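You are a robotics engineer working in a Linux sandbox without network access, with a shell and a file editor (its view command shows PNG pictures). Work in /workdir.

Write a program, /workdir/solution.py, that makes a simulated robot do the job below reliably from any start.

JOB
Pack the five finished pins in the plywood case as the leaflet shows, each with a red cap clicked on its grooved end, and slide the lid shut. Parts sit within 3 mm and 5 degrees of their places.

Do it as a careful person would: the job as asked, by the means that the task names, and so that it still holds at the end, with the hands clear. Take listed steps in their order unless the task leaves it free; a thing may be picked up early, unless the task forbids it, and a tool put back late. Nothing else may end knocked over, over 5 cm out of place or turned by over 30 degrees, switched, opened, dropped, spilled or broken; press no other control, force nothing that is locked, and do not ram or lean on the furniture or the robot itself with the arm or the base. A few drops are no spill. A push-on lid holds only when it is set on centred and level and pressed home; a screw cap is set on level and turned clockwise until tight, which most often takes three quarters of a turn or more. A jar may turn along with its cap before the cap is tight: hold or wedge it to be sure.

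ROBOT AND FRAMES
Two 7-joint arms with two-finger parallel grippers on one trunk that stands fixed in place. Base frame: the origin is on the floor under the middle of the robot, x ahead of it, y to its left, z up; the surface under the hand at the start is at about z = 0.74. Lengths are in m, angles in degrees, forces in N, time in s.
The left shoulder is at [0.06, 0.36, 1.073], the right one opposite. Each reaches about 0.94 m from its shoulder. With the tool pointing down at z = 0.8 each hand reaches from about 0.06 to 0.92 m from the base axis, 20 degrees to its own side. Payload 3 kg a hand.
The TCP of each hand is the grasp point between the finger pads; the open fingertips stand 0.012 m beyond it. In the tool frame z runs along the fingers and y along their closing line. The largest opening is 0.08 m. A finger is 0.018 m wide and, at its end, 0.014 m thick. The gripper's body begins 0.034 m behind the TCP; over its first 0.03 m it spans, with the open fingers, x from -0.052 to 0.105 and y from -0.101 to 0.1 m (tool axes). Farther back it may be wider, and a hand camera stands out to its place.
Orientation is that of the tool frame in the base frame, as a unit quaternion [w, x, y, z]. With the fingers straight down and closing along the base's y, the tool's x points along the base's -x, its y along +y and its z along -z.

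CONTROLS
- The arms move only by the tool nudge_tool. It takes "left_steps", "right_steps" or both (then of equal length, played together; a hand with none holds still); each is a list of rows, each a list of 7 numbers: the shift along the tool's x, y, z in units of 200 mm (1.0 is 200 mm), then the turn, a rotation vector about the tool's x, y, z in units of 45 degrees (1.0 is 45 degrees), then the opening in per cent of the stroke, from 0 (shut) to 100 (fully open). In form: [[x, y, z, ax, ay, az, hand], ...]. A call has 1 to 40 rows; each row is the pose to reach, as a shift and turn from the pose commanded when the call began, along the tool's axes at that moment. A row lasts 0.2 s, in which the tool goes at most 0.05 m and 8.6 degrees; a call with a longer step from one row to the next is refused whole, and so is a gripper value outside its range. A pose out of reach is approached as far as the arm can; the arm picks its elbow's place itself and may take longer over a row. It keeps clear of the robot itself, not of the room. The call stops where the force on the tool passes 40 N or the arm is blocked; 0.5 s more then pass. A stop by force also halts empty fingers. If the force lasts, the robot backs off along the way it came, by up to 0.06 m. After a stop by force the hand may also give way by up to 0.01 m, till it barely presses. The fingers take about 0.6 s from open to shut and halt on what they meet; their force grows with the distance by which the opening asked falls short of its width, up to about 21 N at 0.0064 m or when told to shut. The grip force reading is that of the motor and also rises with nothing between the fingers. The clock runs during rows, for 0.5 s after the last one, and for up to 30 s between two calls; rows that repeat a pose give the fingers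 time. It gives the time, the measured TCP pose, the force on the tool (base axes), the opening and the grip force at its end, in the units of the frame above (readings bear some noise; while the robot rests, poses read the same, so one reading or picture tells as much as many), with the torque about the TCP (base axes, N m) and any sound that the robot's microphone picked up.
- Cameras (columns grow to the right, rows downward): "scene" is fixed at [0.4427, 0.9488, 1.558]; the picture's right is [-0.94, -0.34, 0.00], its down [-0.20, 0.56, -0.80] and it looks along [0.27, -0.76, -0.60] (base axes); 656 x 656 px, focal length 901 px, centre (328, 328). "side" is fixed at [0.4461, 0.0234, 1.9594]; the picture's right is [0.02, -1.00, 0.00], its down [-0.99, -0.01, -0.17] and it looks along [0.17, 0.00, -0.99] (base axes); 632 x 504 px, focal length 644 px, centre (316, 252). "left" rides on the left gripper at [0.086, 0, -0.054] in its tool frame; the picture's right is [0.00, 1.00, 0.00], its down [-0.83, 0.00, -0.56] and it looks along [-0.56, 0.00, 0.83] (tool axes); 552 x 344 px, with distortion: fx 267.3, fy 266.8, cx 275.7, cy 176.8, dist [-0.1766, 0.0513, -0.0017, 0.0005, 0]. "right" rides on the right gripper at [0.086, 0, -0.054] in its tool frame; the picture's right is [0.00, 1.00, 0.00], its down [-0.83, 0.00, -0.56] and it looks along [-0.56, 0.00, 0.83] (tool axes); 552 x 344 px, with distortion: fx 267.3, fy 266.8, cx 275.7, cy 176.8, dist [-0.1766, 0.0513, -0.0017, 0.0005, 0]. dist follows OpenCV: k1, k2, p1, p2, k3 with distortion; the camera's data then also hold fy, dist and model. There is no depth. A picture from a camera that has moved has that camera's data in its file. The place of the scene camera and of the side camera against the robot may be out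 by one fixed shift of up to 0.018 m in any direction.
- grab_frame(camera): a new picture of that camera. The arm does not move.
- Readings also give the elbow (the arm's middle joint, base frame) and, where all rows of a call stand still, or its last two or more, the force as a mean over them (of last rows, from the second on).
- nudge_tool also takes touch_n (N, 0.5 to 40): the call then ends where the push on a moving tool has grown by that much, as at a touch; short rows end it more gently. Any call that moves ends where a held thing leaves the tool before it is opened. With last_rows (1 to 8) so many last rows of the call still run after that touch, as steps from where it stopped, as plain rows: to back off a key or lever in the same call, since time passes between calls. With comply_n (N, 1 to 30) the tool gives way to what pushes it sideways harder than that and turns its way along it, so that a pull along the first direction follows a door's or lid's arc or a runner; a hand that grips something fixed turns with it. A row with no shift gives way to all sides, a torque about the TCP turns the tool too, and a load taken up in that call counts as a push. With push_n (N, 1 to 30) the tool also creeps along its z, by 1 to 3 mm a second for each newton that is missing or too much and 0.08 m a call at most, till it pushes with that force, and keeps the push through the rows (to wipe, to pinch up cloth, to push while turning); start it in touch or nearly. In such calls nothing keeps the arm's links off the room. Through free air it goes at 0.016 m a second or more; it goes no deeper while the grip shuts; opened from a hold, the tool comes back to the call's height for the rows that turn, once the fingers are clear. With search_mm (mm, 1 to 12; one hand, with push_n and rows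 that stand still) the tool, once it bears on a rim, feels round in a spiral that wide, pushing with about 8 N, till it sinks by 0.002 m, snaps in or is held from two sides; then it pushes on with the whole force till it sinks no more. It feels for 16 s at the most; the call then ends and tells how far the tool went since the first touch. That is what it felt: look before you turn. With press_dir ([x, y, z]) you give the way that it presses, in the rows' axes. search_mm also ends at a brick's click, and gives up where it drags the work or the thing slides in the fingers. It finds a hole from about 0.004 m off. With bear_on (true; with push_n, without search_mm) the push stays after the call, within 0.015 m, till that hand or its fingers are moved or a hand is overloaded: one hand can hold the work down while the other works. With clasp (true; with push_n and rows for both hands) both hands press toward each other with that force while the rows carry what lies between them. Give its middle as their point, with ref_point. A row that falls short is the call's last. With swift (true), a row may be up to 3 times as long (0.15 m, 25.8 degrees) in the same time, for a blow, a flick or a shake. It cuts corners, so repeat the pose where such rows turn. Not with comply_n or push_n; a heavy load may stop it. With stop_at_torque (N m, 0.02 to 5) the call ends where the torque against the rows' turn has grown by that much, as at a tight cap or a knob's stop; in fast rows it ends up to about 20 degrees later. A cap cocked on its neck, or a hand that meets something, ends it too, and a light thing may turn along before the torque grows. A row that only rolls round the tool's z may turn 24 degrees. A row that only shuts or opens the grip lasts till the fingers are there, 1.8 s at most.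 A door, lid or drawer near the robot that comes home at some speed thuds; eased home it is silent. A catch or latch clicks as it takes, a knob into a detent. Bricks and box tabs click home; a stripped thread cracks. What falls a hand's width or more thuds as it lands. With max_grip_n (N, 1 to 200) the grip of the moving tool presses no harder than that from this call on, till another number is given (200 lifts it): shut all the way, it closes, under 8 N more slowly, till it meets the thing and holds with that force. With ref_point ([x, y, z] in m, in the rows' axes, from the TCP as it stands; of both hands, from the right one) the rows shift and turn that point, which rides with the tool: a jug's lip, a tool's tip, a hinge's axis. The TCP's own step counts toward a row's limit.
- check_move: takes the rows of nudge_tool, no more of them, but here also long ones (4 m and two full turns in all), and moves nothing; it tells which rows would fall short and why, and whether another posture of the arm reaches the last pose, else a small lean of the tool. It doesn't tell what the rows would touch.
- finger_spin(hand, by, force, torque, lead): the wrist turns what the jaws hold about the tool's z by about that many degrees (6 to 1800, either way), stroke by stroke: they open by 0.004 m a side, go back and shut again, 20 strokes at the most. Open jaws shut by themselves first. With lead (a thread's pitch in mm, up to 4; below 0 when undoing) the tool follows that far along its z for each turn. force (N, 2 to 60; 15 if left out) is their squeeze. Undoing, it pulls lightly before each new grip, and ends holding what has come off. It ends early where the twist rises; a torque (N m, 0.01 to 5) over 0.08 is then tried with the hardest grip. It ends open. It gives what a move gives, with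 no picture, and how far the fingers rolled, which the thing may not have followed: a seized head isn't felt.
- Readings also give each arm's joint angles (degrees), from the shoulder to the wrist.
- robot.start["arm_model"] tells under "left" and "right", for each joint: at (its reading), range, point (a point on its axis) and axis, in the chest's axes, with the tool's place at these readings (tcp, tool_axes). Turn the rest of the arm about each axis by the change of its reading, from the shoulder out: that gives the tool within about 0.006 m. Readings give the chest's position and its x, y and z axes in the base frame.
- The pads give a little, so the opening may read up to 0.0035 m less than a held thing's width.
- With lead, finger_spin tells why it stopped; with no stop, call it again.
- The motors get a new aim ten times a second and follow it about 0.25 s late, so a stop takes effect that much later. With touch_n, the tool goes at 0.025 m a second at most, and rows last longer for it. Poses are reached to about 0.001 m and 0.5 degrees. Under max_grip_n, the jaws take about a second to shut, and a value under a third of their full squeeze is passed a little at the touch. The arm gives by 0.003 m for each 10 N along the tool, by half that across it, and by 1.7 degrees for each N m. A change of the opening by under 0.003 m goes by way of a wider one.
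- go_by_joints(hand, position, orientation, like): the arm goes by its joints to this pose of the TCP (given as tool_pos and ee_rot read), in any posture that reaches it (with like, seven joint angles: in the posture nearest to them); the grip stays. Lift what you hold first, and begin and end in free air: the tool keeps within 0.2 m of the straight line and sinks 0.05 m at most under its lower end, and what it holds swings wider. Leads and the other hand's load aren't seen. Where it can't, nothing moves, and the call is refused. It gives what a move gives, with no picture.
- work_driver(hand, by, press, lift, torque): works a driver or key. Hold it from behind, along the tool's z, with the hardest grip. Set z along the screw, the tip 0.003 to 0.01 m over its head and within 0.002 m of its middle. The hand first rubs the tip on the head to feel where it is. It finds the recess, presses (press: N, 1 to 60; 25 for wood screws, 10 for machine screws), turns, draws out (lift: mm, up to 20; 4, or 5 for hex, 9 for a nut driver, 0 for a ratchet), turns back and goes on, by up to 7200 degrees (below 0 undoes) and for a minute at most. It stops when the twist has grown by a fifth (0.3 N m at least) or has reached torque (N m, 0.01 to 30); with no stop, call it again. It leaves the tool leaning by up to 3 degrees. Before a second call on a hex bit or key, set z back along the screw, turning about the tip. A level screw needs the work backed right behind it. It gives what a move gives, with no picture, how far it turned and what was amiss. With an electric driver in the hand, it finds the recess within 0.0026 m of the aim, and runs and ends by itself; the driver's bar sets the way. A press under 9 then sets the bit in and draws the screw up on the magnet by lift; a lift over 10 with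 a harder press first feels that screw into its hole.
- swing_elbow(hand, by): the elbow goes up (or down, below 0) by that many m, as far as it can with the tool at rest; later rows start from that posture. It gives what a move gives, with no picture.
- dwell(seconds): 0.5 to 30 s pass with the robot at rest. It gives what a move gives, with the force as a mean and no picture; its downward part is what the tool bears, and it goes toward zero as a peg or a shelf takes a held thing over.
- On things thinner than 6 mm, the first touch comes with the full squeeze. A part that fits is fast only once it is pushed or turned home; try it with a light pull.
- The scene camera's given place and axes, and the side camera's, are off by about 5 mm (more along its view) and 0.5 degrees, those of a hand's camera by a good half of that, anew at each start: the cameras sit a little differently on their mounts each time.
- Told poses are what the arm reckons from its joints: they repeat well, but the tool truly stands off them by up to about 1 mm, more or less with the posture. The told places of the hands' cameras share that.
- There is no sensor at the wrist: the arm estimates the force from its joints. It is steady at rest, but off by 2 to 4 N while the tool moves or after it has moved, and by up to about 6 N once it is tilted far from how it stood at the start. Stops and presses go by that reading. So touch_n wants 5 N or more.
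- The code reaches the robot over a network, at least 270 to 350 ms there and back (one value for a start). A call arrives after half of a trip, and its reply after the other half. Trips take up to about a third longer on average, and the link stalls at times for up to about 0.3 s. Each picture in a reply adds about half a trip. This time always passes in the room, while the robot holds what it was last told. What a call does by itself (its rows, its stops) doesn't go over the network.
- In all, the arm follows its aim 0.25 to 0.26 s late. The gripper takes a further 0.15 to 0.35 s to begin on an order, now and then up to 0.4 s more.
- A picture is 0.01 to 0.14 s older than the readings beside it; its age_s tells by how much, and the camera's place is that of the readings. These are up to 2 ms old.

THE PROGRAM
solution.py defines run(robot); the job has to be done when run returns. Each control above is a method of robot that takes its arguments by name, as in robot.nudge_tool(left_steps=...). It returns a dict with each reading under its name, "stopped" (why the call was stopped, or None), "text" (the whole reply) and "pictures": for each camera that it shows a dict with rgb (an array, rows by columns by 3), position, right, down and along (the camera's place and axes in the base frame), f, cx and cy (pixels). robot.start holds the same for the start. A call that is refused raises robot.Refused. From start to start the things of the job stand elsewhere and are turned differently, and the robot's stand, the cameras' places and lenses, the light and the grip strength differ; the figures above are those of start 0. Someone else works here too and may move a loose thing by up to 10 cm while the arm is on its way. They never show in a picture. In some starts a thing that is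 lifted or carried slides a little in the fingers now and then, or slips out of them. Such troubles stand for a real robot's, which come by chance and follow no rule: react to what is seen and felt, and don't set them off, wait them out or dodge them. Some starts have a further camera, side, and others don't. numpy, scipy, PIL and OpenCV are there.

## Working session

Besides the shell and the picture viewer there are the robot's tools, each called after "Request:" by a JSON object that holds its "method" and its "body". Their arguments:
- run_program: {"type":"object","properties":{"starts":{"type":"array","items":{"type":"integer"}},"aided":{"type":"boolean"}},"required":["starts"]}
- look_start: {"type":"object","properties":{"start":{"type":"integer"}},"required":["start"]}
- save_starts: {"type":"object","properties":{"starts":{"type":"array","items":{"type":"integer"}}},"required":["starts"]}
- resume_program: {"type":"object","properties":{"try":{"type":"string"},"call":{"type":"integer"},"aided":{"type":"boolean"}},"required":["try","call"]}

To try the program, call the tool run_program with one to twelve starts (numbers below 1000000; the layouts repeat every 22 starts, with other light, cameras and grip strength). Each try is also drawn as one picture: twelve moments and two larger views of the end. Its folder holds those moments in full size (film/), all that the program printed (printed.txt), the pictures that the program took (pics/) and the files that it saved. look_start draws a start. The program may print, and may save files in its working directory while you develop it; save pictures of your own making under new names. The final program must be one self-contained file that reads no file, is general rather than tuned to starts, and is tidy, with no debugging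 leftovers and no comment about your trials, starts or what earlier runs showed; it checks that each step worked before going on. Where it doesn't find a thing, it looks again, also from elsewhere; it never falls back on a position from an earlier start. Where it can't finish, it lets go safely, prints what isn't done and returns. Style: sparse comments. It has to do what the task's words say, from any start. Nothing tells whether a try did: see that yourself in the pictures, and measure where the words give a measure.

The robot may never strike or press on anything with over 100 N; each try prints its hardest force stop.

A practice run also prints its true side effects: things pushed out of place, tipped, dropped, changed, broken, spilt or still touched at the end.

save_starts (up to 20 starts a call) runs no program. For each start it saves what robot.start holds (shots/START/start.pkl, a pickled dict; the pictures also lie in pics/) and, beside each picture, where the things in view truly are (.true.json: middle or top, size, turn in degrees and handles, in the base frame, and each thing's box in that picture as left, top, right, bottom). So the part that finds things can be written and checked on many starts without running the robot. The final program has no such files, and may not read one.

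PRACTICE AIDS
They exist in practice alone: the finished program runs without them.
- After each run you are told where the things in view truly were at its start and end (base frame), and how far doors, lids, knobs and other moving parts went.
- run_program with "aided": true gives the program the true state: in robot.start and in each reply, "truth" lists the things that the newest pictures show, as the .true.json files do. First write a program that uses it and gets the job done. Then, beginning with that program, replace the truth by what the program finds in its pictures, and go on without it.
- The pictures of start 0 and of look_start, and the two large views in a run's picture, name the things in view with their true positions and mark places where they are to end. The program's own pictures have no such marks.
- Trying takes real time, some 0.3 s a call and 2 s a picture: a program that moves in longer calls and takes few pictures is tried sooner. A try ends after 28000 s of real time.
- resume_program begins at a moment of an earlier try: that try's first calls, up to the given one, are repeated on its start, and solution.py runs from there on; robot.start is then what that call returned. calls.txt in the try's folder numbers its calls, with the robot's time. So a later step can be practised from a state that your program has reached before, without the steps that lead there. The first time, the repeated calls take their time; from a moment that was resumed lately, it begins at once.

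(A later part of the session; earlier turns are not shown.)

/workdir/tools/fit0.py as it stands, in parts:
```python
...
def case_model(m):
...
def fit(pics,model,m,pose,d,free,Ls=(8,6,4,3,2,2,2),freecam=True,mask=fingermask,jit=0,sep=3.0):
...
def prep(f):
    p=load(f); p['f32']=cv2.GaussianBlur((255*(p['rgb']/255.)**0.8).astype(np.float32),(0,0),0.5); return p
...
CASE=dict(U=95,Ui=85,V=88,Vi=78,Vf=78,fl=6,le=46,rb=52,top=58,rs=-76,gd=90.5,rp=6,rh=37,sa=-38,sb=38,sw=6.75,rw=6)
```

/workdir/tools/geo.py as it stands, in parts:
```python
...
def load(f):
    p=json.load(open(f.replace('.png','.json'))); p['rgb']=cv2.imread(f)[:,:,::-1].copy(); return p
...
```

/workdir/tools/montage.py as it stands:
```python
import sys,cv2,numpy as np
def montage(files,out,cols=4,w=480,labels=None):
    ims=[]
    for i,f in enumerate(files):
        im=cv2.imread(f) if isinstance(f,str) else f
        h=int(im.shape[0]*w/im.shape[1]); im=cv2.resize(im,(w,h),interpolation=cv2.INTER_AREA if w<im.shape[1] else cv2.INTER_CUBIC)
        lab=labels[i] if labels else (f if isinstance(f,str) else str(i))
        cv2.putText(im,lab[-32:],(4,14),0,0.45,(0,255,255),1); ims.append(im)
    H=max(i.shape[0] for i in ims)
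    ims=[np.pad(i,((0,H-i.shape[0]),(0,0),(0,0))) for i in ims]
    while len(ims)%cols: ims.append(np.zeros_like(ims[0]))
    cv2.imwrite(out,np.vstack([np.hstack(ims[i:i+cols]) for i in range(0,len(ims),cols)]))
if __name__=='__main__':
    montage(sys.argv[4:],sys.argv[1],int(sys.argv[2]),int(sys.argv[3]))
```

View /workdir/view/a.png

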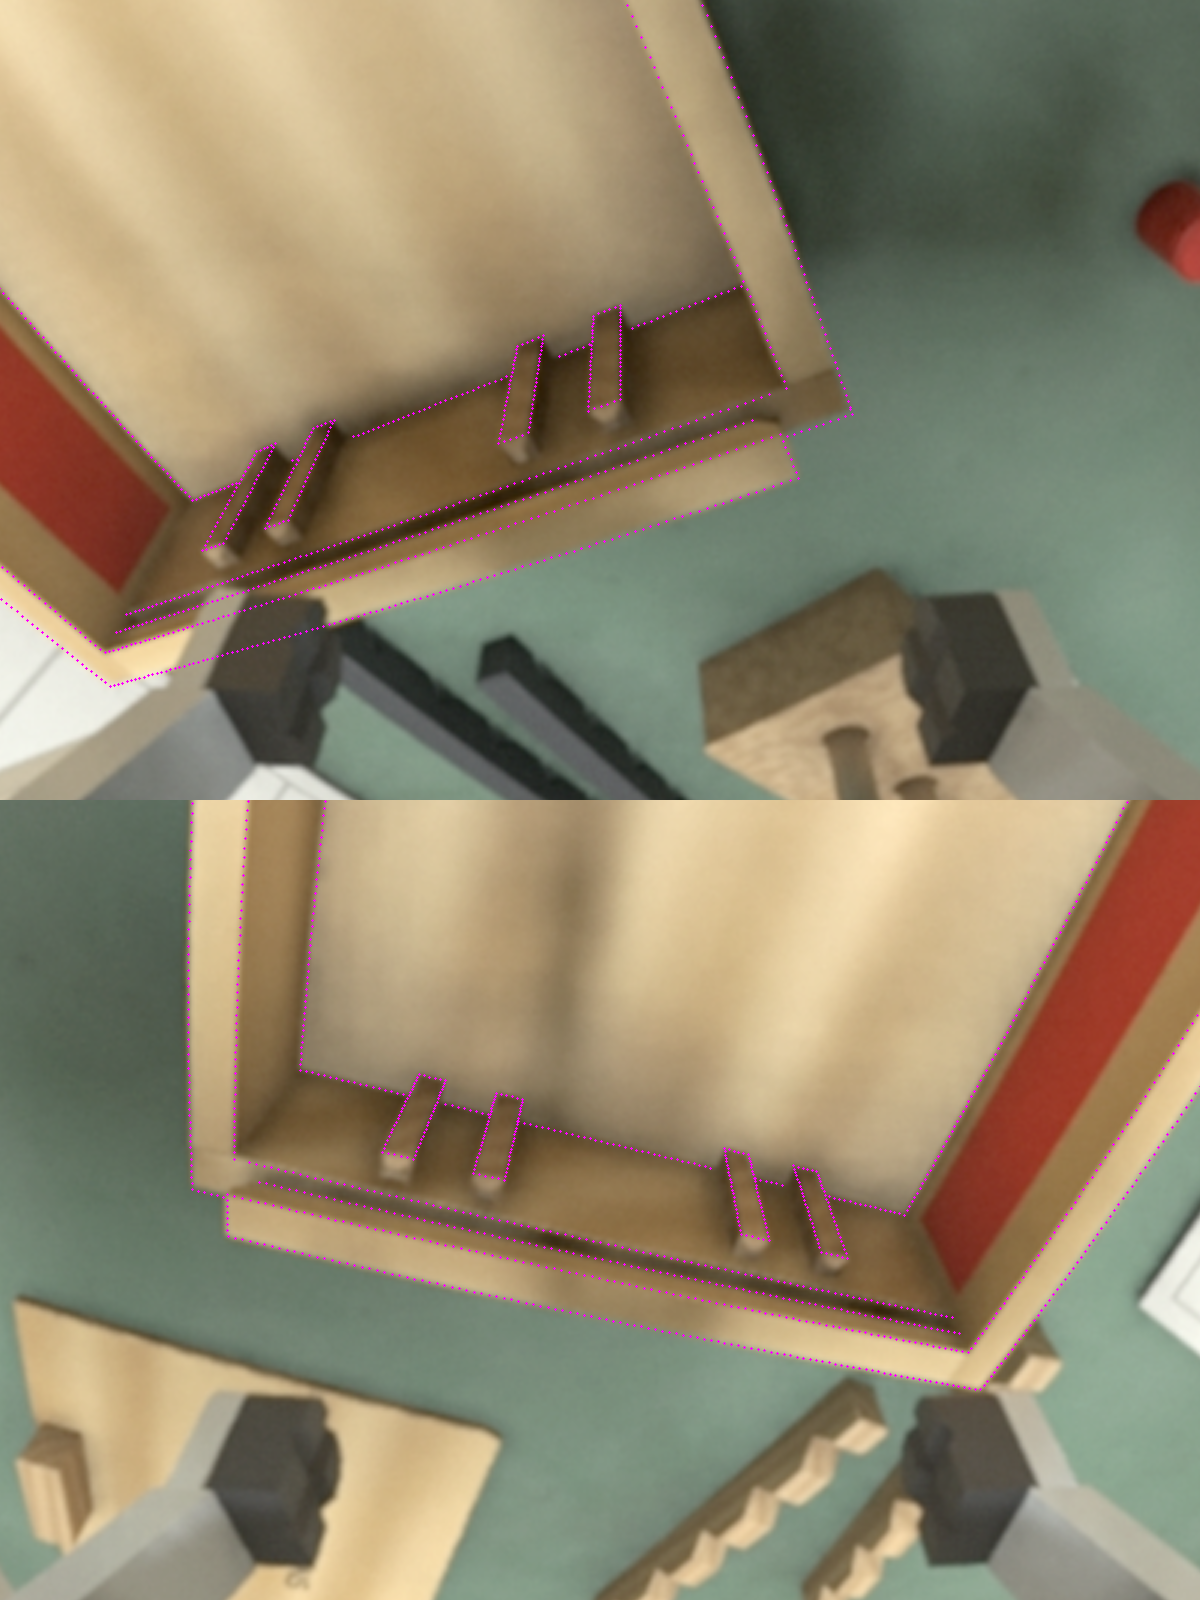

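```bash
cd /workdir/tools; python3 - <<'E'
from fit0 import *; import fit0
np.set_printoptions(precision=2,suppress=True,linewidth=200)
d='../runs/004_start0/pics/'
def model(m):
    E,B=case_model(m); return E[~((E[:,0,2]==0)&(E[:,1,2]==0))],B
C=dict(CASE,le=46.9,fl=7.3,rh=41.8,sw=6.1,rw=6.4)
for gam in (0.8,1.0,1.5,2.2):
    pics=[prep(d+f'{i:03d}_right.png') for i in (2,4,7,9,12,14,17,19,23)]
    for p in pics: p['f32']=cv2.GaussianBlur((255*(p['rgb']/255.)**gam).astype(np.float32),(0,0),0.5)*max(1,gam)
    m,pose,dl,J,S=fit(pics,model,C,[0.7917,-0.038,0.738,-96.04],np.array([ 0.,-0.37,-1.73,-0.6,-7.53,-1.69])*1e-3,'Ui V Vi Vf fl le rb rs rp rh sa sb sw rw'.split(),Ls=(4,3,3,2,2,2),jit=0.7)
    print(gam,pose*[1e3,1e3,1e3,1],dl*1e3,{k:round(float(v),2) for k,v in m.items()})
print(J*1e3)
E
```

```text
n 6455 mad 0.154 inl 0.94
0.8 [791.98 -37.91 738.71 -96.03] [ 0.14  0.31 -3.11  1.13 -7.34 -1.39] {'U': 95.0, 'Ui': 84.76, 'V': 88.08, 'Vi': 78.58, 'Vf': 78.95, 'fl': 7.26, 'le': 46.12, 'rb': 52.15, 'top': 58.0, 'rs': -76.02, 'gd': 90.5, 'rp': 5.9, 'rh': 41.38, 'sa': -38.07, 'sb': 37.69, 'sw': 6.07, 'rw': 6.48}
n 6306 mad 0.148 inl 0.96
1.0 [791.86 -37.89 738.07 -96.02] [ 0.07  0.14 -2.65  0.09 -7.65 -1.38] {'U': 95.0, 'Ui': 84.86, 'V': 88.06, 'Vi': 78.65, 'Vf': 79.02, 'fl': 7.1, 'le': 46.52, 'rb': 52.13, 'top': 58.0, 'rs': -75.95, 'gd': 90.5, 'rp': 6.21, 'rh': 41.69, 'sa': -38.19, 'sb': 37.51, 'sw': 6.11, 'rw': 6.39}
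n 6370 mad 0.123 inl 0.97
1.5 [791.93 -37.81 738.1  -95.99] [ 0.06  0.1  -2.82  0.27 -8.01 -1.  ] {'U': 95.0, 'Ui': 85.04, 'V': 88.05, 'Vi': 78.89, 'Vf': 79.17, 'fl': 6.67, 'le': 46.47, 'rb': 52.15, 'top': 58.0, 'rs': -75.88, 'gd': 90.5, 'rp': 6.39, 'rh': 41.73, 'sa': -38.23, 'sb': 37.57, 'sw': 6.21, 'rw': 6.23}
n 6336 mad 0.099 inl 0.98
2.2 [792.08 -37.75 738.46 -95.96] [ 0.12  0.25 -3.28  0.6  -7.97 -0.65] {'U': 95.0, 'Ui': 85.26, 'V': 88.04, 'Vi': 79.18, 'Vf': 79.32, 'fl': 6.11, 'le': 46.26, 'rb': 52.18, 'top': 58.0, 'rs': -75.9, 'gd': 90.5, 'rp': 6.52, 'rh': 41.82, 'sa': -38.24, 'sb': 37.67, 'sw': 6.33, 'rw': 6.05}
[[ 0.03 -0.08 -0.02]
 [-0.25  0.14 -0.12]
 [-0.08  0.15 -0.08]
 [-0.03 -0.03 -0.11]
 [ 0.22 -0.04 -0.04]
 [ 0.21  0.   -0.03]
 [-0.12 -0.12 -0.01]
 [-0.13  0.15  0.34]
 [ 0.15 -0.18 -0.1 ]]
```

```bash
cd /workdir
cat > dev/base1.py <<'E'
import numpy as np, time, pickle
from scipy.spatial.transform import Rotation as Rot
np.set_printoptions(precision=2,suppress=True,linewidth=200)
R0=np.diag([-1.,1,-1])
def rz(d): return Rot.from_euler('z',d,degrees=True).as_matrix()
def ry(d): return Rot.from_euler('y',d,degrees=True).as_matrix()
def rx(d): return Rot.from_euler('x',d,degrees=True).as_matrix()
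def q2R(q): return Rot.from_quat([q[1],q[2],q[3],q[0]]).as_matrix()
def R2q(R):
    q=Rot.from_matrix(R).as_quat(); return [float(q[3]),float(q[0]),float(q[1]),float(q[2])]
CAMP=np.array([0.086,0,-0.054]); Z=np.array([0,0,1.])
class B:
    def __init__(s,robot):
        s.r=robot; s.last=robot.start; s.grip={h:(100 if s.last[h+'_width']>0.075 else 0) for h in ('left','right')}; s.log=[]; s.cmd={h:s.pose(h) for h in ('left','right')}
    def pose(s,h): return np.array(s.last[h+'_tool_pos']),q2R(s.last[h+'_ee_rot'])
    def rep(s,h,p,R,tag=''):
        q,Rb=s.pose(h); L=s.last
        extra=[l for l in L['text'].split('\n') if not l.startswith(('left','right','chest','time_s'))]
        print(tag,h[0],'t',L['time_s'],'e',(q-p)*1000,np.degrees(Rot.from_matrix(Rb@R.T).as_rotvec()),'F',L[h+'_contact_force'],'w',L[h+'_width'],L[h+'_gripper_force'],np.round(L[h+'_joint angles']).astype(int),*extra)
    def move(s,h,p=None,R=None,g=None,step=0.04,hold=0,tag='',**kw):
        p0,Ra=s.cmd[h]
        p=p0 if p is None else np.array(p,float); R=Ra if R is None else R
        if g is not None: s.grip[h]=g
        d=Ra.T@(p-p0); rv=Rot.from_matrix(Ra.T@R).as_rotvec()
        n=int(max(1,np.ceil(np.linalg.norm(d)/step),np.ceil(np.degrees(np.linalg.norm(rv))/7.5)))
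        rows=[[*(d*k/n/0.2),*(np.degrees(rv)*k/n/45),s.grip[h]] for k in range(1,n+1)]
        rows+=[rows[-1]]*hold
        rows=[[float(x) for x in r] for r in rows]
        s.last=s.r.nudge_tool(**{h+'_steps':rows},**kw)
        s.rep(h,p,R,tag)
        s.cmd[h]=(p,R)
        if s.last['stopped'] or np.linalg.norm(s.pose(h)[0]-p)>0.004 or 'push_n' in kw: s.cmd[h]=s.pose(h)
        return s.last
    def joints(s,h,p,R,like=None,tag='gbj'):
        kw={} if like is None else dict(like=[float(x) for x in like])
        s.last=s.r.go_by_joints(hand=h,position=[float(x) for x in p],orientation=R2q(R),**kw); s.rep(h,p,R,tag); s.cmd[h]=(np.array(p,float),R)
    def dwell(s,h,t):
        s.last=s.r.dwell(seconds=t); s.rep(h,*s.cmd[h],'dwell')
    def snap(s,h,tag=''):
        r=s.r.grab_frame(camera=h); r['reading']={k:v for k,v in s.last.items() if k!='pictures'}
        s.log.append((tag,h,r)); s.save()
        return r
    def truth(s,name,cam='side'):
        r=s.r.grab_frame(camera=cam); t=[t for t in r['truth'] if name in t['name']]
        print('   truth',[(x['name'][:8],x['centre'],x['yaw'],x['tilt']) for x in t]); return t
    def save(s): pickle.dump(s.log,open('log.pkl','wb'))
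    def view(s,h,target,dist,az,pitch=0,tag=''):
        R=rz(az)@ry(-pitch)@R0
        al=R@np.array([-0.563,0,0.8265])
        p=np.array(target)-dist*al-R@CAMP
        s.move(h,p,R); s.snap(h,tag)
E
cat dev/base1.py > solution.py; cat >> solution.py <<'E'
def run(robot):
    b=B(robot); h='right'
    c=np.array([0.792,-0.0378,0.74]); Rc=rz(-6)
    g=c+Rc@[-0.0836,0,0.036]
    b.move(h,g+0.06*Z,Rc@R0,g=40); b.dwell(h,0.5); b.dwell(h,1)
    for d in ([0.0003,0,0],[0.0003,0,0],[0.0003,0,0],[-0.0005,0,0],[-0.0005,0,0],[0,0.0005,0],[0,0.0005,0],[0,-0.001,0]):
        b.move(h,b.cmd[h][0]+d,tag=str(d))
    b.move(h,g+0.06*Z); b.snap(h,'prewall')
    b.move(h,g,step=0.02); b.move(h,g=0,tag='close'); b.snap(h,'wall')
    c2=np.array([0.70,-0.03,0.74]); g2=c2+[-0.0836,0,0.036]
    b.move(h,g2,R0,step=0.01,tag='drag'); b.move(h,g=40); b.move(h,g2+0.1*Z,g=100)
    b.truth('case',h)
    b.view(h,c2+0.03*Z,0.22,0,0,'case')
    b.view(h,c2+0.03*Z,0.22,90,0,'case')
    k=np.array([0.847,-0.279,0.74]); Rk=rz(-111+180)@R0
    b.move(h,k+[-0.03,0,0.14],Rk); b.snap(h,'comb')
    b.move(h,k+0.06*Z,Rk,g=40); b.snap(h,'comb')
    b.move(h,k+0.02*Z,step=0.02); b.snap(h,'comb'); b.move(h,g=0,tag='close'); b.snap(h,'held')
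    b.move(h,k+[-0.02,0,0.1]); b.snap(h,'held'); b.truth('beech',h)
    s=c2+[0.038,0,0.026]; Rs=rz(90)@R0
    b.move(h,s+0.06*Z,Rs); b.snap(h,'over'); b.truth('beech',h); b.truth('case',h)
E
```

```text
(no output)
```

Request:
{"method": "run_program", "body": {"starts": [0], "aided": true}}

```text
start 0: the program ran to its end; ended at 48 s after 39 calls; force stops 0; side effects: low comb is still touched; picture: runs/005_start0/film.png
truly, at the start (base frame, m): plywood case middle [0.792, -0.037, 0.769], turned -96.0 degrees; beech comb middle [0.912, -0.25, 0.75], turned -95.0 degrees; black comb middle [0.847, 0.217, 0.748], turned -91.0 degrees; beech comb middle [0.847, -0.279, 0.75], turned -111.0 degrees; black comb middle [0.881, 0.178, 0.748], turned -89.0 degrees; finished steel pin middle [0.72, 0.37, 0.823], turned -78.0 degrees; finished steel pin middle [0.73, 0.326, 0.823], turned -78.0 degrees; finished steel pin middle [0.739, 0.282, 0.823], turned -78.0 degrees; finished steel pin middle [0.749, 0.238, 0.823], turned -78.0 degrees; finished steel pin middle [0.758, 0.194, 0.823], turned -78.0 degrees; sliding plywood lid middle [0.666, -0.317, 0.752], turned -100.0 degrees; red end cap middle [0.57, 0.32, 0.749], turned -119.0 degrees; red end cap middle [0.557, 0.226, 0.749], turned -90.0 degrees; red end cap middle [0.591, 0.239, 0.749], turned -77.0 degrees; red end cap middle [0.581, 0.14, 0.749], turned -96.0 degrees; red end cap middle [0.631, 0.091, 0.749], turned -105.0 degrees
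truly, at the end (base frame, m): plywood case middle [0.685, -0.009, 0.769], turned -96.0 degrees; beech comb middle [0.912, -0.25, 0.75], turned -95.0 degrees; black comb middle [0.847, 0.217, 0.748], turned -91.0 degrees; beech comb middle [0.738, -0.03, 0.816], turned -90.0 degrees; black comb middle [0.881, 0.178, 0.748], turned -89.0 degrees; finished steel pin middle [0.72, 0.37, 0.823], turned -78.0 degrees; finished steel pin middle [0.73, 0.326, 0.823], turned -78.0 degrees; finished steel pin middle [0.739, 0.282, 0.823], turned -78.0 degrees; finished steel pin middle [0.749, 0.238, 0.823], turned -78.0 degrees; finished steel pin middle [0.758, 0.194, 0.823], turned -78.0 degrees; sliding plywood lid middle [0.666, -0.317, 0.752], turned -100.0 degrees; red end cap middle [0.57, 0.32, 0.749], turned -119.0 degrees; red end cap middle [0.557, 0.226, 0.749], turned -90.0 degrees; red end cap middle [0.591, 0.239, 0.749], turned -77.0 degrees; red end cap middle [0.581, 0.14, 0.749], turned -96.0 degrees; red end cap middle [0.598, 0.093, 0.749], turned -106.0 degrees
0.0005, 0, 0] r t 9.9 e [ 0.14 -0.04 -0.1 ] [-0.23  0.01 -0.19] F [-2.9, -1.5, -0.6] w 0.0323 0.0 [22 49  6 81 -6 51 36]
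[-0.0005, 0, 0] r t 11.0 e [ 0.64 -0.14 -0.1 ] [-0.23  0.01 -0.19] F [-3.5, -1.0, -1.1] w 0.0323 0.0 [22 49  6 81 -6 51 36]
[0, 0.0005, 0] r t 12.1 e [ 0.64 -0.54 -0.1 ] [-0.23  0.01 -0.19] F [-3.0, -1.0, -1.4] w 0.0323 0.0 [22 49  6 81 -6 51 36]
[0, 0.0005, 0] r t 13.2 e [ 0.24 -0.24 -0.1 ] [-0.23  0.01 -0.19] F [-3.2, -1.3, -1.7] w 0.0323 0.0 [22 49  6 81 -6 51 36]
[0, -0.001, 0] r t 14.2 e [-0.26 -0.44 -0.2 ] [-0.11  0.01 -0.19] F [-3.6, -0.9, -1.7] w 0.0323 0.0 [22 48  6 81 -6 51 36]
 r t 15.3 e [-0.56 -0.44 -0.4 ] [-0.23  0.01 -0.19] F [-4.1, -0.8, -1.7] w 0.0323 0.0 [22 48  6 81 -6 51 36]
 r t 17.5 e [ 0.14 -0.14  0.3 ] [-0.11  0.01 -0.19] F [-2.3, -0.9, 0.5] w 0.0323 0.0 [23 55  6 79 -6 47 36]
close r t 19.0 e [ 0.04 -0.34 -0.1 ] [-0.11  0.01 -0.19] F [-3.9, -1.9, 0.8] w 0.0 15.9 [23 55  5 79 -6 47 36]
drag r t 22.4 e [-0.2 -0.5  0.2] [-0.11 -0.11  0.11] F [-2.9, -0.2, -2.0] w 0.0 15.7 [ 24  42   7 103  -8  35  36]
 r t 23.9 e [ 0.1 -0.6  0.3] [-0.11  0.    0.11] F [-1.9, 0.1, -2.2] w 0.032 0.0 [ 24  42   7 103  -8  35  36]
 r t 25.8 e [-0.1 -0.4  0. ] [-0.23  0.11  0.11] F [-2.7, 0.9, -2.1] w 0.08 0.0 [ 23  31   8 105  -6  44  34]
   truth [('plywood ', [0.685, -0.009, 0.769], -96.0, 0)]
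 r t 27.6 e [-0.14 -0.6  -0.83] [-0.23  0.34  0.11] F [-4.9, -2.1, -0.7] w 0.08 0.0 [22 36  8 94 -6 51 32]
 r t 31.4 e [ 0.3  -0.04  0.27] [0.16 0.32 0.4 ] F [-3.9, 0.2, -1.1] w 0.08 0.0 [  6  41  23  88 -18  55 -56]
 r t 34.3 e [-0.6 -0.9  0.2] [ 0.06 -0.09 -0.03] F [-2.1, 0.8, -0.6] w 0.08 0.1 [ -4  52  15  68 -13  61 -57]
 r t 36.7 e [-0.2 -0.1  0. ] [-0.16  0.03 -0.03] F [-2.4, -2.9, -2.8] w 0.0323 0.0 [ -1  70  13  48 -14  63 -58]
 r t 38.8 e [-0.2 -0.1 -0.1] [ 0.09  0.06 -0.03] F [-1.2, -0.7, 0.9] w 0.0323 0.1 [  0  75  13  44 -14  62 -59]
close r t 40.8 e [-0.1 -0.4 -0.2] [ 0.    0.   -0.03] F [-2.0, -0.7, -0.6] w 0.0118 21.0 [  0  75  13  44 -14  62 -59]
 r t 42.8 e [-0.7 -0.3 -0.5] [-0.06  0.09 -0.1 ] F [-2.7, -2.2, -1.7] w 0.0118 21.3 [ -2  58  14  63 -14  60 -57]
   truth [('beech co', [0.912, -0.25, 0.75], -95.0, 0), ('beech co', [0.827, -0.279, 0.83], -111.0, 0)]
 r t 46.3 e [-0.8  0.1  0.2] [ 0.08 -0.08 -0.32] F [-4.1, -2.7, -2.8] w 0.0118 20.2 [ 13  56  18  71 -19  56 -55]
   truth [('beech co', [0.912, -0.25, 0.75], -95.0, 0), ('beech co', [0.738, -0.03, 0.816], -90.0, 0)]
   truth [('plywood ', [0.685, -0.009, 0.769], -96.0, 0)]
```

```bash
cd /workdir; head -8 runs/005_start0/printed.txt; python3 - <<'E'
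import pickle
for tag,h,r in pickle.load(open('runs/005_start0/log.pkl','rb'))[:3]:
    print(tag,[(t['centre'],t['yaw']) for t in r['truth'] if 'case' in t['name'] or 'cap' in t['name']])
E
python3 tools/montage.py view/a.png 4 480 $(ls runs/005_start0/pics/*.png | tail -n +5 | head -12)
```

```text
 r t 2.4 e [-0.46 -0.54 -0.  ] [-0.34  0.13  0.27] F [-3.7, -0.1, -0.2] w 0.0323 0.1 [22 48  6 81 -6 51 36]
dwell r t 3.7 e [-0.66 -0.24 -0.3 ] [-0.23  0.01 -0.19] F [-2.1, -1.0, -1.0] w 0.0323 0.0 [22 48  6 81 -6 51 36]
dwell r t 5.7 e [-0.56 -0.24 -0.2 ] [-0.23  0.01 -0.19] F [-1.7, -0.8, -1.1] w 0.0323 0.0 [22 48  6 81 -6 51 36]
[0.0003, 0, 0] r t 6.8 e [ 0.14 -0.14 -0.3 ] [-0.23  0.01 -0.19] F [-2.2, -0.2, -2.1] w 0.0323 0.0 [22 49  6 81 -6 51 36]
[0.0003, 0, 0] r t 7.8 e [-0.06 -0.04 -0.1 ] [-0.23  0.01 -0.19] F [-2.8, -1.2, -2.1] w 0.0323 0.0 [22 49  6 81 -6 51 36]
[0.0003, 0, 0] r t 8.9 e [-0.36 -0.04 -0.2 ] [-0.23  0.01 -0.19] F [-2.8, -1.5, -1.0] w 0.0323 0.2 [22 49  6 81 -6 51 36]
[-0.0005, 0, 0] r t 9.9 e [ 0.14 -0.04 -0.1 ] [-0.23  0.01 -0.19] F [-2.9, -1.5, -0.6] w 0.0323 0.0 [22 49  6 81 -6 51 36]
[-0.0005, 0, 0] r t 11.0 e [ 0.64 -0.14 -0.1 ] [-0.23  0.01 -0.19] F [-3.5, -1.0, -1.1] w 0.0323 0.0 [22 49  6 81 -6 51 36]
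prewall [([0.745, -0.009, 0.769], -95.0), ([0.57, 0.32, 0.749], -119.0), ([0.557, 0.226, 0.749], -90.0), ([0.591, 0.239, 0.749], -77.0), ([0.581, 0.14, 0.749], -96.0), ([0.631, 0.091, 0.749], -105.0)]
wall [([0.745, -0.009, 0.769], -95.0), ([0.57, 0.32, 0.749], -119.0), ([0.557, 0.226, 0.749], -90.0), ([0.591, 0.239, 0.749], -77.0), ([0.581, 0.14, 0.749], -96.0), ([0.631, 0.091, 0.749], -105.0)]
case [([0.685, -0.009, 0.769], -96.0), ([0.57, 0.32, 0.749], -119.0), ([0.557, 0.226, 0.749], -90.0), ([0.591, 0.239, 0.749], -77.0), ([0.581, 0.14, 0.749], -96.0), ([0.598, 0.093, 0.749], -106.0)]
```

View /workdir/view/a.png

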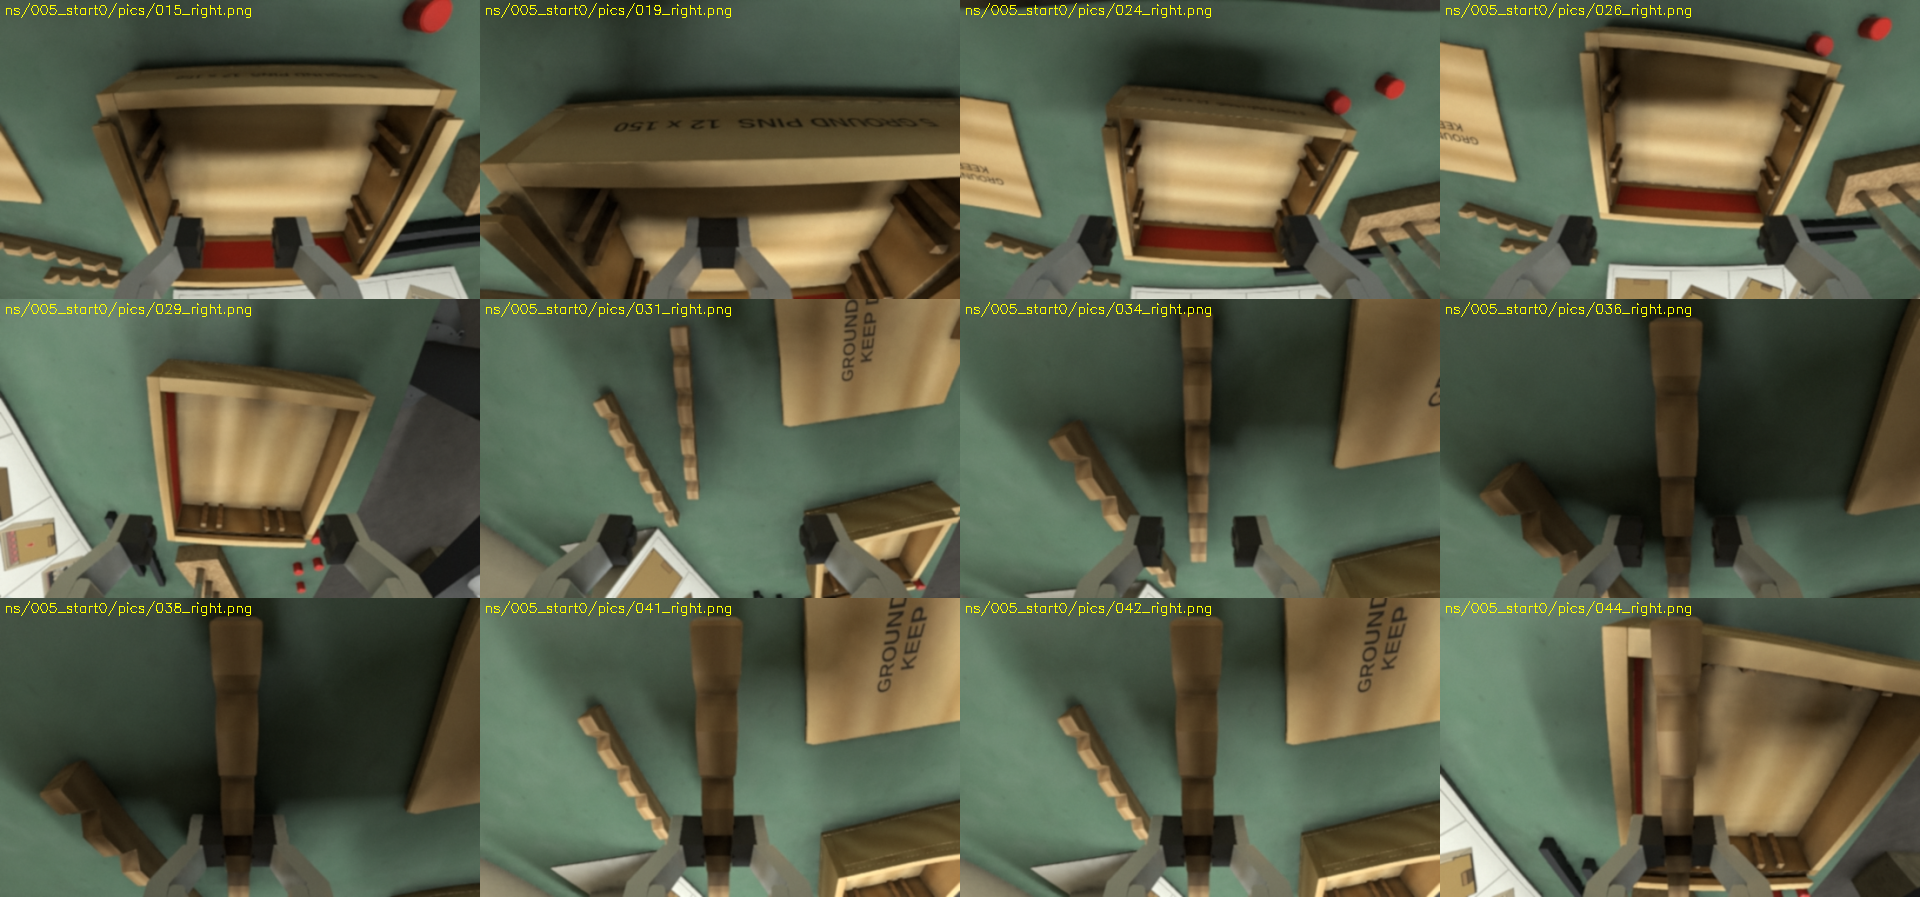

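```bash
cd /workdir/tools; cat >> fit0.py <<'E'
CASE.update(Ui=85.25,Vi=79.25,Vf=79.25,le=46.2,rb=52.2,rp=6.5,rh=41.8,sw=6.35)
def prep(f):
    p=load(f); p['f32']=cv2.GaussianBlur((255*(p['rgb']/255.)**2.2).astype(np.float32),(0,0),0.5)*2.2; return p
def case2(m):
    E,B=case_model(m); return E[~((E[:,0,2]==0)&(E[:,1,2]==0))],B
D0=np.array([ 0.12,0.25,-3.28,0.6,-7.97,-0.65])*1e-3
E
python3 - <<'E'
from fit0 import *
np.set_printoptions(precision=2,suppress=True,linewidth=200)
d='../runs/005_start0/pics/'
for ids in ((24,),(26,),(29,),(44,),(24,26,29)):
    pics=[prep(d+f'{i:03d}_right.png') for i in ids]
    m,pose,dl,J,S=fit(pics,case2,CASE,[0.685,-0.009,0.739,-96],D0,[],Ls=(4,3,2,2),freecam=len(ids)>1)
    print(ids,pose*[1e3,1e3,1e3,1],dl*1e3)
E
cd ..; cat dev/base1.py > solution.py; cat >> solution.py <<'E'
def run(robot):
    b=B(robot); h='right'
    c=np.array([0.6852,-0.0095,0.74]); Rc=rz(-96+90)
    def insert(v):
        s=c+Rc@[v,0,0.026]; Rs=Rc@rz(90)@R0
        b.move(h,s+0.057*Z,Rs); b.snap(h,'over')
        b.move(h,s+0.044*Z,step=0.01,touch_n=8); b.snap(h,'in')
        b.move(h,s+0.03*Z,step=0.01,touch_n=8); b.snap(h,'in')
        b.move(h,s-0.002*Z,step=0.01,touch_n=8); b.snap(h,'in'); b.truth('beech',h)
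        b.move(h,g=22); b.move(h,s+0.1*Z); b.truth('',h)
    insert(0.038)
    k=np.array([0.912,-0.25,0.74]); u=rz(-5)@[1,0,0]
    Rr=rz(-5)@ry(-40)@rz(180)@R0
    b.move(h,[0.75,-0.25,0.87],rz(90)@R0,g=100); b.move(h,[0.8,-0.25,0.85],rz(175)@R0)
    b.move(h,k+0.06*Z-0.02*u,Rr); b.snap(h,'rake')
    b.move(h,k+0.04*Z+0.018*u,Rr); b.snap(h,'rake')
    b.move(h,k+0.018*Z+0.018*u,Rr,step=0.01); b.snap(h,'rake')
    b.move(h,k+0.018*Z-0.02*u,Rr,step=0.01); b.truth('beech',h)
    b.move(h,k+0.018*Z-0.075*u,Rr,step=0.01); b.truth('beech',h)
    b.move(h,k+0.08*Z-0.065*u,Rr); t=b.truth('beech',h)
    t=[x for x in t if x['centre'][1]<-0.15][0]
    k=np.array(t['centre'])*[1,1,0]+0.74*Z; Rk=rz(t['yaw']%180)@R0
    b.move(h,k+[-0.03,0,0.12],Rk); b.snap(h,'comb')
    b.move(h,k+0.06*Z,Rk,g=40)
    b.move(h,k+0.02*Z,step=0.02); b.move(h,g=0,tag='close')
    b.move(h,k+[-0.02,0,0.1]); b.snap(h,'held')
    insert(-0.038)
    b.move(h,[0.55,-0.3,1.0],R0,g=100)
    b.view(h,[0.666,-0.317,0.75],0.22,-10,0,'lid')
    b.view(h,[0.666,-0.317,0.75],0.2,80,0,'lid')
    b.view(h,[0.666,-0.317,0.75],0.2,170,0,'lid')
    b.view(h,[0.76,-0.25,0.75],0.13,170,15,'lid')
    b.view(h,[0.60,-0.305,0.75],0.14,80,15,'lid')
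    b.view(h,[0.60,-0.305,0.75],0.14,-10,15,'lid')
    b.move(h,[0.55,-0.3,1.0],R0,g=100)
E
```

```text
n 715 mad 0.134 inl 0.9
(24,) [685.35  -9.62 738.29 -95.66] [ 0.12  0.25 -3.28  0.6  -7.97 -0.65]
n 909 mad 0.106 inl 0.93
(26,) [685.41  -9.4  738.26 -95.69] [ 0.12  0.25 -3.28  0.6  -7.97 -0.65]
n 993 mad 0.089 inl 0.98
(29,) [685.45  -9.24 738.08 -95.7 ] [ 0.12  0.25 -3.28  0.6  -7.97 -0.65]
n 583 mad 0.131 inl 0.89
(44,) [685.32  -9.07 738.42 -95.7 ] [ 0.12  0.25 -3.28  0.6  -7.97 -0.65]
n 2617 mad 0.116 inl 0.94
(24, 26, 29) [685.32  -9.39 738.58 -95.53] [-0.1   0.36 -3.61  0.89 -9.26  1.66]
```

Request:
{"method": "resume_program", "body": {"try": "005_start0", "call": 39, "aided": true}}

```text
start 0: the program ran to its end; ended at 130 s after 59 calls; force stops 0; side effects: none; picture: runs/006_start0/film.png
truly, at the start (base frame, m): plywood case middle [0.792, -0.037, 0.769], turned -96.0 degrees; beech comb middle [0.912, -0.25, 0.75], turned -95.0 degrees; black comb middle [0.847, 0.217, 0.748], turned -91.0 degrees; beech comb middle [0.847, -0.279, 0.75], turned -111.0 degrees; black comb middle [0.881, 0.178, 0.748], turned -89.0 degrees; finished steel pin middle [0.72, 0.37, 0.823], turned -78.0 degrees; finished steel pin middle [0.73, 0.326, 0.823], turned -78.0 degrees; finished steel pin middle [0.739, 0.282, 0.823], turned -78.0 degrees; finished steel pin middle [0.749, 0.238, 0.823], turned -78.0 degrees; finished steel pin middle [0.758, 0.194, 0.823], turned -78.0 degrees; sliding plywood lid middle [0.666, -0.317, 0.752], turned -100.0 degrees; red end cap middle [0.57, 0.32, 0.749], turned -119.0 degrees; red end cap middle [0.557, 0.226, 0.749], turned -90.0 degrees; red end cap middle [0.591, 0.239, 0.749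], turned -77.0 degrees; red end cap middle [0.581, 0.14, 0.749], turned -96.0 degrees; red end cap middle [0.631, 0.091, 0.749], turned -105.0 degrees
truly, at the end (base frame, m): plywood case middle [0.685, -0.009, 0.769], turned -96.0 degrees; beech comb middle [0.647, -0.005, 0.756], turned -96.0 degrees; black comb middle [0.847, 0.217, 0.748], turned -91.0 degrees; beech comb middle [0.723, -0.013, 0.756], turned -96.0 degrees; black comb middle [0.881, 0.178, 0.748], turned -89.0 degrees; finished steel pin middle [0.72, 0.37, 0.823], turned -78.0 degrees; finished steel pin middle [0.73, 0.326, 0.823], turned -78.0 degrees; finished steel pin middle [0.739, 0.282, 0.823], turned -78.0 degrees; finished steel pin middle [0.749, 0.238, 0.823], turned -78.0 degrees; finished steel pin middle [0.758, 0.194, 0.823], turned -78.0 degrees; sliding plywood lid middle [0.666, -0.317, 0.752], turned -100.0 degrees; red end cap middle [0.57, 0.32, 0.749], turned -119.0 degrees; red end cap middle [0.557, 0.226, 0.749], turned -90.0 degrees; red end cap middle [0.591, 0.239, 0.749], turned -77.0 degrees; red end cap middle [0.581, 0.14, 0.749], turned -96.0 degrees; red end cap middle [0.598, 0.093, 0.749], turned -106.0 degrees
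9]
 r t 92.7 e [0.59 0.43 0.6 ] [-0.09 -0.08  0.16] F [-2.6, -0.9, -2.0] w 0.0118 21.4 [ 17  44  16  94 -16  45 -44]
 r t 94.7 e [-0.01  0.53  0.  ] [ 0.    0.   -0.16] F [-2.4, -0.8, -0.6] w 0.0118 21.1 [ 17  45  16  93 -16  44 -43]
 r t 96.7 e [0.19 0.73 0.4 ] [ 0.    0.   -0.16] F [-3.4, -2.2, 0.2] w 0.0118 21.0 [ 18  47  16  93 -17  43 -43]
 r t 99.4 e [0.59 0.93 2.2 ] [-0.16  0.01 -0.08] F [-3.6, -2.0, 1.7] w 0.0118 21.2 [ 18  50  15  92 -18  41 -42]
   truth [('beech co', [0.648, -0.005, 0.756], -96.0, 1), ('beech co', [0.723, -0.013, 0.756], -96.0, 0)]
 r t 102.4 e [0.39 0.83 2.1 ] [-0.09 -0.08 -0.16] F [-3.8, -1.6, -0.3] w 0.0177 0.2 [ 18  50  15  92 -18  41 -42]
 r t 104.0 e [-0.01  0.23  0.6 ] [ 0.    0.   -0.16] F [-3.3, -2.2, -0.9] w 0.0177 0.1 [ 16  40  18  94 -15  49 -44]
   truth [('plywood ', [0.685, -0.009, 0.769], -96.0, 0), ('beech co', [0.647, -0.005, 0.756], -96.0, 0), ('black co', [0.847, 0.217, 0.748], -91.0, 0), ('beech co', [0.723, -0.013, 0.756], -96.0, 0), ('black co', [0.881, 0.178, 0.748], -89.0, 0), ('finished', [0.72, 0.37, 0.823], -78.0, 0), ('finished', [0.73, 0.326, 0.823], -78.0, 0), ('finished', [0.739, 0.282, 0.823], -78.0, 0), ('finished', [0.749, 0.238, 0.823], -78.0, 0), ('finished', [0.758, 0.194, 0.823], -78.0, 0), ('sliding ', [0.666, -0.317, 0.752], -100.0, 0), ('red end ', [0.57, 0.32, 0.749], -119.0, 0), ('red end ', [0.557, 0.226, 0.749], -90.0, 0), ('red end ', [0.591, 0.239, 0.749], -77.0, 0), ('red end ', [0.581, 0.14, 0.749], -96.0, 0), ('red end ', [0.598, 0.093, 0.749], -106.0, 0)]
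 r t 108.0 e [-0.2  0.5  0.6] [ 0.11  0.34 -0.34] F [-3.1, -1.1, -1.8] w 0.0798 0.1 [  3  -4   4 134   1  50   7]
 r t 109.7 e [-0.02  0.43  0.57] [0.03 0.34 0.02] F [-4.1, -0.1, -1.2] w 0.0798 0.2 [  3  20   2 122  -1  38  16]
 r t 113.6 e [-0.08  0.9   0.3 ] [-0.29  0.35 -0.14] F [-4.1, -1.8, -1.9] w 0.0798 0.0 [-14  27  16 116 -12  39 -70]
 r t 117.6 e [-0.1   0.22  0.5 ] [-0.21  0.25 -0.1 ] F [-3.3, -2.3, -1.7] w 0.0798 0.1 [ -26   35   31  107  -26   45 -150]
 r t 119.6 e [-0.84 -0.25  0.46] [ 0.32  0.32 -0.11] F [-3.6, -0.9, -1.9] w 0.0798 0.0 [ -11   62   29   66  -22   73 -153]
 r t 123.5 e [-0.43  0.4   1.13] [-0.   -0.12 -0.24] F [-3.9, 0.4, -2.4] w 0.0798 0.1 [-25  27  27 131   7  22 -88]
 r t 127.3 e [-0.2   0.03  1.13] [-0.13  0.   -0.44] F [-3.1, -0.7, -1.7] w 0.0798 0.0 [ 30  25 -19 138  22   5   2]
 r t 129.6 e [-0.3  0.3  0.7] [ 0.    0.   -0.34] F [-5.1, -0.2, -1.2] w 0.0798 0.1 [ 41  -5 -34 134  -4  50  10]
```

```bash
cd /workdir; head -28 runs/006_start0/printed.txt | cut -c1-190; python3 tools/montage.py view/a.png 4 480 $(ls runs/006_start0/pics/*.png | tail -n 28 | awk 'NR==1||NR==3||(NR>=6&&NR<=12)||NR>=22')
cat dev/base1.py > solution.py; cat >> solution.py <<'E'
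def run(robot):
    b=B(robot); h='left'
    b.move(h,[0.5,0.35,1.0],R0,g=100)
    c=np.array([0.6852,-0.0095,0.74]); Rc=rz(-5.7)
    b.view(h,c+0.03*Z,0.25,-6,0,'cal')
    b.view(h,c+0.03*Z,0.25,-90,0,'cal')
    b.view(h,c+0.03*Z,0.25,-170,0,'cal')
    b.move(h,[0.6,0.1,1.0],rz(-90)@R0)
    b.view(h,c+0.03*Z,0.3,-30,15,'cal')
    b.move(h,[0.6,0.25,1.0],R0)
    pin=np.array([0.72,0.37,0.898]); mid=np.array([0.739,0.282,0.84])
    b.view(h,mid,0.24,12,0,'pins'); b.view(h,mid,0.24,55,0,'pins'); b.view(h,mid,0.24,-30,0,'pins')
    b.view(h,pin,0.14,0,0,'pin')
    b.move(h,[0.6,0.32,0.95],R0)
    b.view(h,[0.57,0.32,0.75],0.16,0,0,'cap')
    t=b.truth('cap',h); k=min((np.array(x['centre']) for x in t),key=lambda p:np.linalg.norm(p[:2]-[0.57,0.32]))
    b.move(h,k+0.05*Z,R0,g=50); b.snap(h,'cap')
    t=b.truth('cap',h); k=min((np.array(x['centre']) for x in t),key=lambda p:np.linalg.norm(p[:2]-[0.57,0.32]))
    b.move(h,k+0.05*Z); b.move(h,k+0.008*Z,step=0.02); b.snap(h,'cap'); b.move(h,g=0,tag='close')
    b.move(h,k+0.2*Z); b.snap(h,'held')
    b.move(h,pin+0.04*Z); b.snap(h,'held'); b.truth('pin',h); b.truth('cap',h)
    b.move(h,pin+0.021*Z); b.snap(h,'held')
    b.move(h,pin-0.002*Z,step=0.005,touch_n=10,tag='down'); b.snap(h,'on'); b.truth('cap',h)
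    b.move(h,hold=8,push_n=20,search_mm=3,tag='push'); b.snap(h,'on'); b.truth('cap',h)
    b.move(h,g=50); b.move(h,pin+0.06*Z); b.snap(h,'done'); b.truth('cap',h)
E
```

```text
 r t 49.2 e [ 0.51 -0.43  0.4 ] [ 0.01  0.16 -0.32] F [-3.5, -1.0, -1.7] w 0.0118 20.9 [ 14  56  19  72 -19  55 -47]
 r t 51.1 e [0.21 0.17 0.  ] [ 0.09  0.24 -0.16] F [-3.7, -0.3, -0.9] w 0.0118 20.6 [ 14  57  19  72 -19  54 -47]
 r t 53.1 e [ 0.01  0.27 -0.4 ] [ 0.02  0.32 -0.16] F [-3.7, -0.7, -0.9] w 0.0118 21.3 [ 15  58  19  71 -20  53 -47]
 r t 55.8 e [-0.19  0.37  1.6 ] [ 0.09  0.24 -0.16] F [-4.8, -3.2, 2.3] w 0.0118 21.1 [ 15  62  18  70 -20  51 -47]
   truth [('beech co', [0.912, -0.25, 0.75], -95.0, 0), ('beech co', [0.723, -0.013, 0.756], -96.0, 0)]
 r t 58.6 e [ 0.31  0.37 -0.1 ] [ 0.09  0.08 -0.16] F [-3.9, -2.1, -0.3] w 0.0177 0.0 [ 15  62  18  70 -20  51 -47]
 r t 60.0 e [ 0.21 -0.23 -0.5 ] [ 0.01  0.16 -0.16] F [-2.7, -1.2, -1.8] w 0.0177 0.1 [ 14  52  20  73 -18  58 -48]
   truth [('plywood ', [0.685, -0.009, 0.769], -96.0, 0), ('beech co', [0.912, -0.25, 0.75], -95.0, 0), ('black co', [0.847, 0.217, 0.748], -91.0, 0), ('beech co', [0.723, -0.013, 0.756], -9
 r t 62.6 e [-0.7  0.6 -0.2] [0. 0. 0.] F [-2.7, -0.4, -2.6] w 0.08 0.0 [ -7  42  20  91 -17  51 -72]
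 r t 66.1 e [ 0.1 -0.4  0.2] [-0.11  0.    0.07] F [-2.0, -1.0, -1.7] w 0.08 0.1 [ -13   56   32   72  -30   60 -153]
 r t 68.3 e [-0.68  0.16 -0.4 ] [0.23 0.44 0.07] F [-2.1, 1.1, -2.1] w 0.08 0.0 [   0   66    8   68  -56   12 -123]
 r t 70.2 e [-0.43 -0.53  0.1 ] [ 0.05  0.44 -0.11] F [-4.2, -0.3, -2.6] w 0.08 0.1 [  -1   80   14   47  -49   20 -136]
 r t 72.4 e [-0.33 -0.43  1.  ] [-0.04  0.19  0.1 ] F [-2.3, 0.7, 1.3] w 0.08 0.0 [   0   84   14   42  -49   20 -137]
 r t 74.7 e [-0.88  0.26 -0.4 ] [-0.    0.08 -0.  ] F [-2.3, -1.5, -2.1] w 0.08 0.0 [   2   72    5   62  -56   11 -121]
   truth [('beech co', [0.871, -0.245, 0.75], -95.0, 0), ('beech co', [0.723, -0.013, 0.756], -96.0, 0)]
 r t 77.2 e [-0.39 -0.04  0.6 ] [-0.    0.08 -0.  ] F [-1.3, 0.3, 1.0] w 0.08 0.1 [   9   62   -7   78  -68    2 -100]
   truth [('beech co', [0.818, -0.24, 0.75], -95.0, 0), ('beech co', [0.723, -0.013, 0.756], -96.0, 0)]
 r t 79.1 e [-0.15 -0.37 -0.2 ] [-0.1   0.34 -0.04] F [-4.3, -1.0, -2.5] w 0.08 0.1 [   4   55    1   82  -64    7 -110]
   truth [('beech co', [0.817, -0.24, 0.75], -95.0, 0), ('beech co', [0.723, -0.013, 0.756], -96.0, 0)]
 r t 83.2 e [-0.1  0.3  0.5] [ 0.01  0.16 -0.27] F [-3.1, -1.5, -2.2] w 0.08 0.0 [ -2  49  15  78 -13  56 -69]
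 r t 85.5 e [-1.  -0.1 -0.1] [ 0.01  0.16 -0.11] F [-4.5, -1.2, -1.4] w 0.0318 0.1 [  0  61  13  64 -14  56 -70]
 r t 87.0 e [-0.5  0.3 -0.3] [ 0.01  0.16 -0.11] F [-4.9, -1.9, -1.0] w 0.0318 0.1 [  1  66  13  61 -14  54 -70]
close r t 88.4 e [-0.5  0.2  0. ] [ 0.01  0.16 -0.11] F [-3.9, -2.6, -1.3] w 0.0115 21.1 [  1  66  13  61 -14  54 -70]
 r t 89.9 e [-0.4 -0.5 -1.2] [ 0.01  0.16 -0.11] F [-3.5, -2.3, -2.6] w 0.0118 20.9 [ -1  53  14  74 -14  55 -69]
 r t 92.7 e [0.59 0.43 0.6 ] [-0.09 -0.08  0.16] F [-2.6, -0.9, -2.0] w 0.0118 21.4 [ 17  44  16  94 -16  45 -44]
 r t 94.7 e [-0.01  0.53  0.  ] [ 0.    0.   -0.16] F [-2.4, -0.8, -0.6] w 0.0118 21.1 [ 17  45  16  93 -16  44 -43]
 r t 96.7 e [0.19 0.73 0.4 ] [ 0.    0.   -0.16] F [-3.4, -2.2, 0.2] w 0.0118 21.0 [ 18  47  16  93 -17  43 -43]
 r t 99.4 e [0.59 0.93 2.2 ] [-0.16  0.01 -0.08] F [-3.6, -2.0, 1.7] w 0.0118 21.2 [ 18  50  15  92 -18  41 -42]
```

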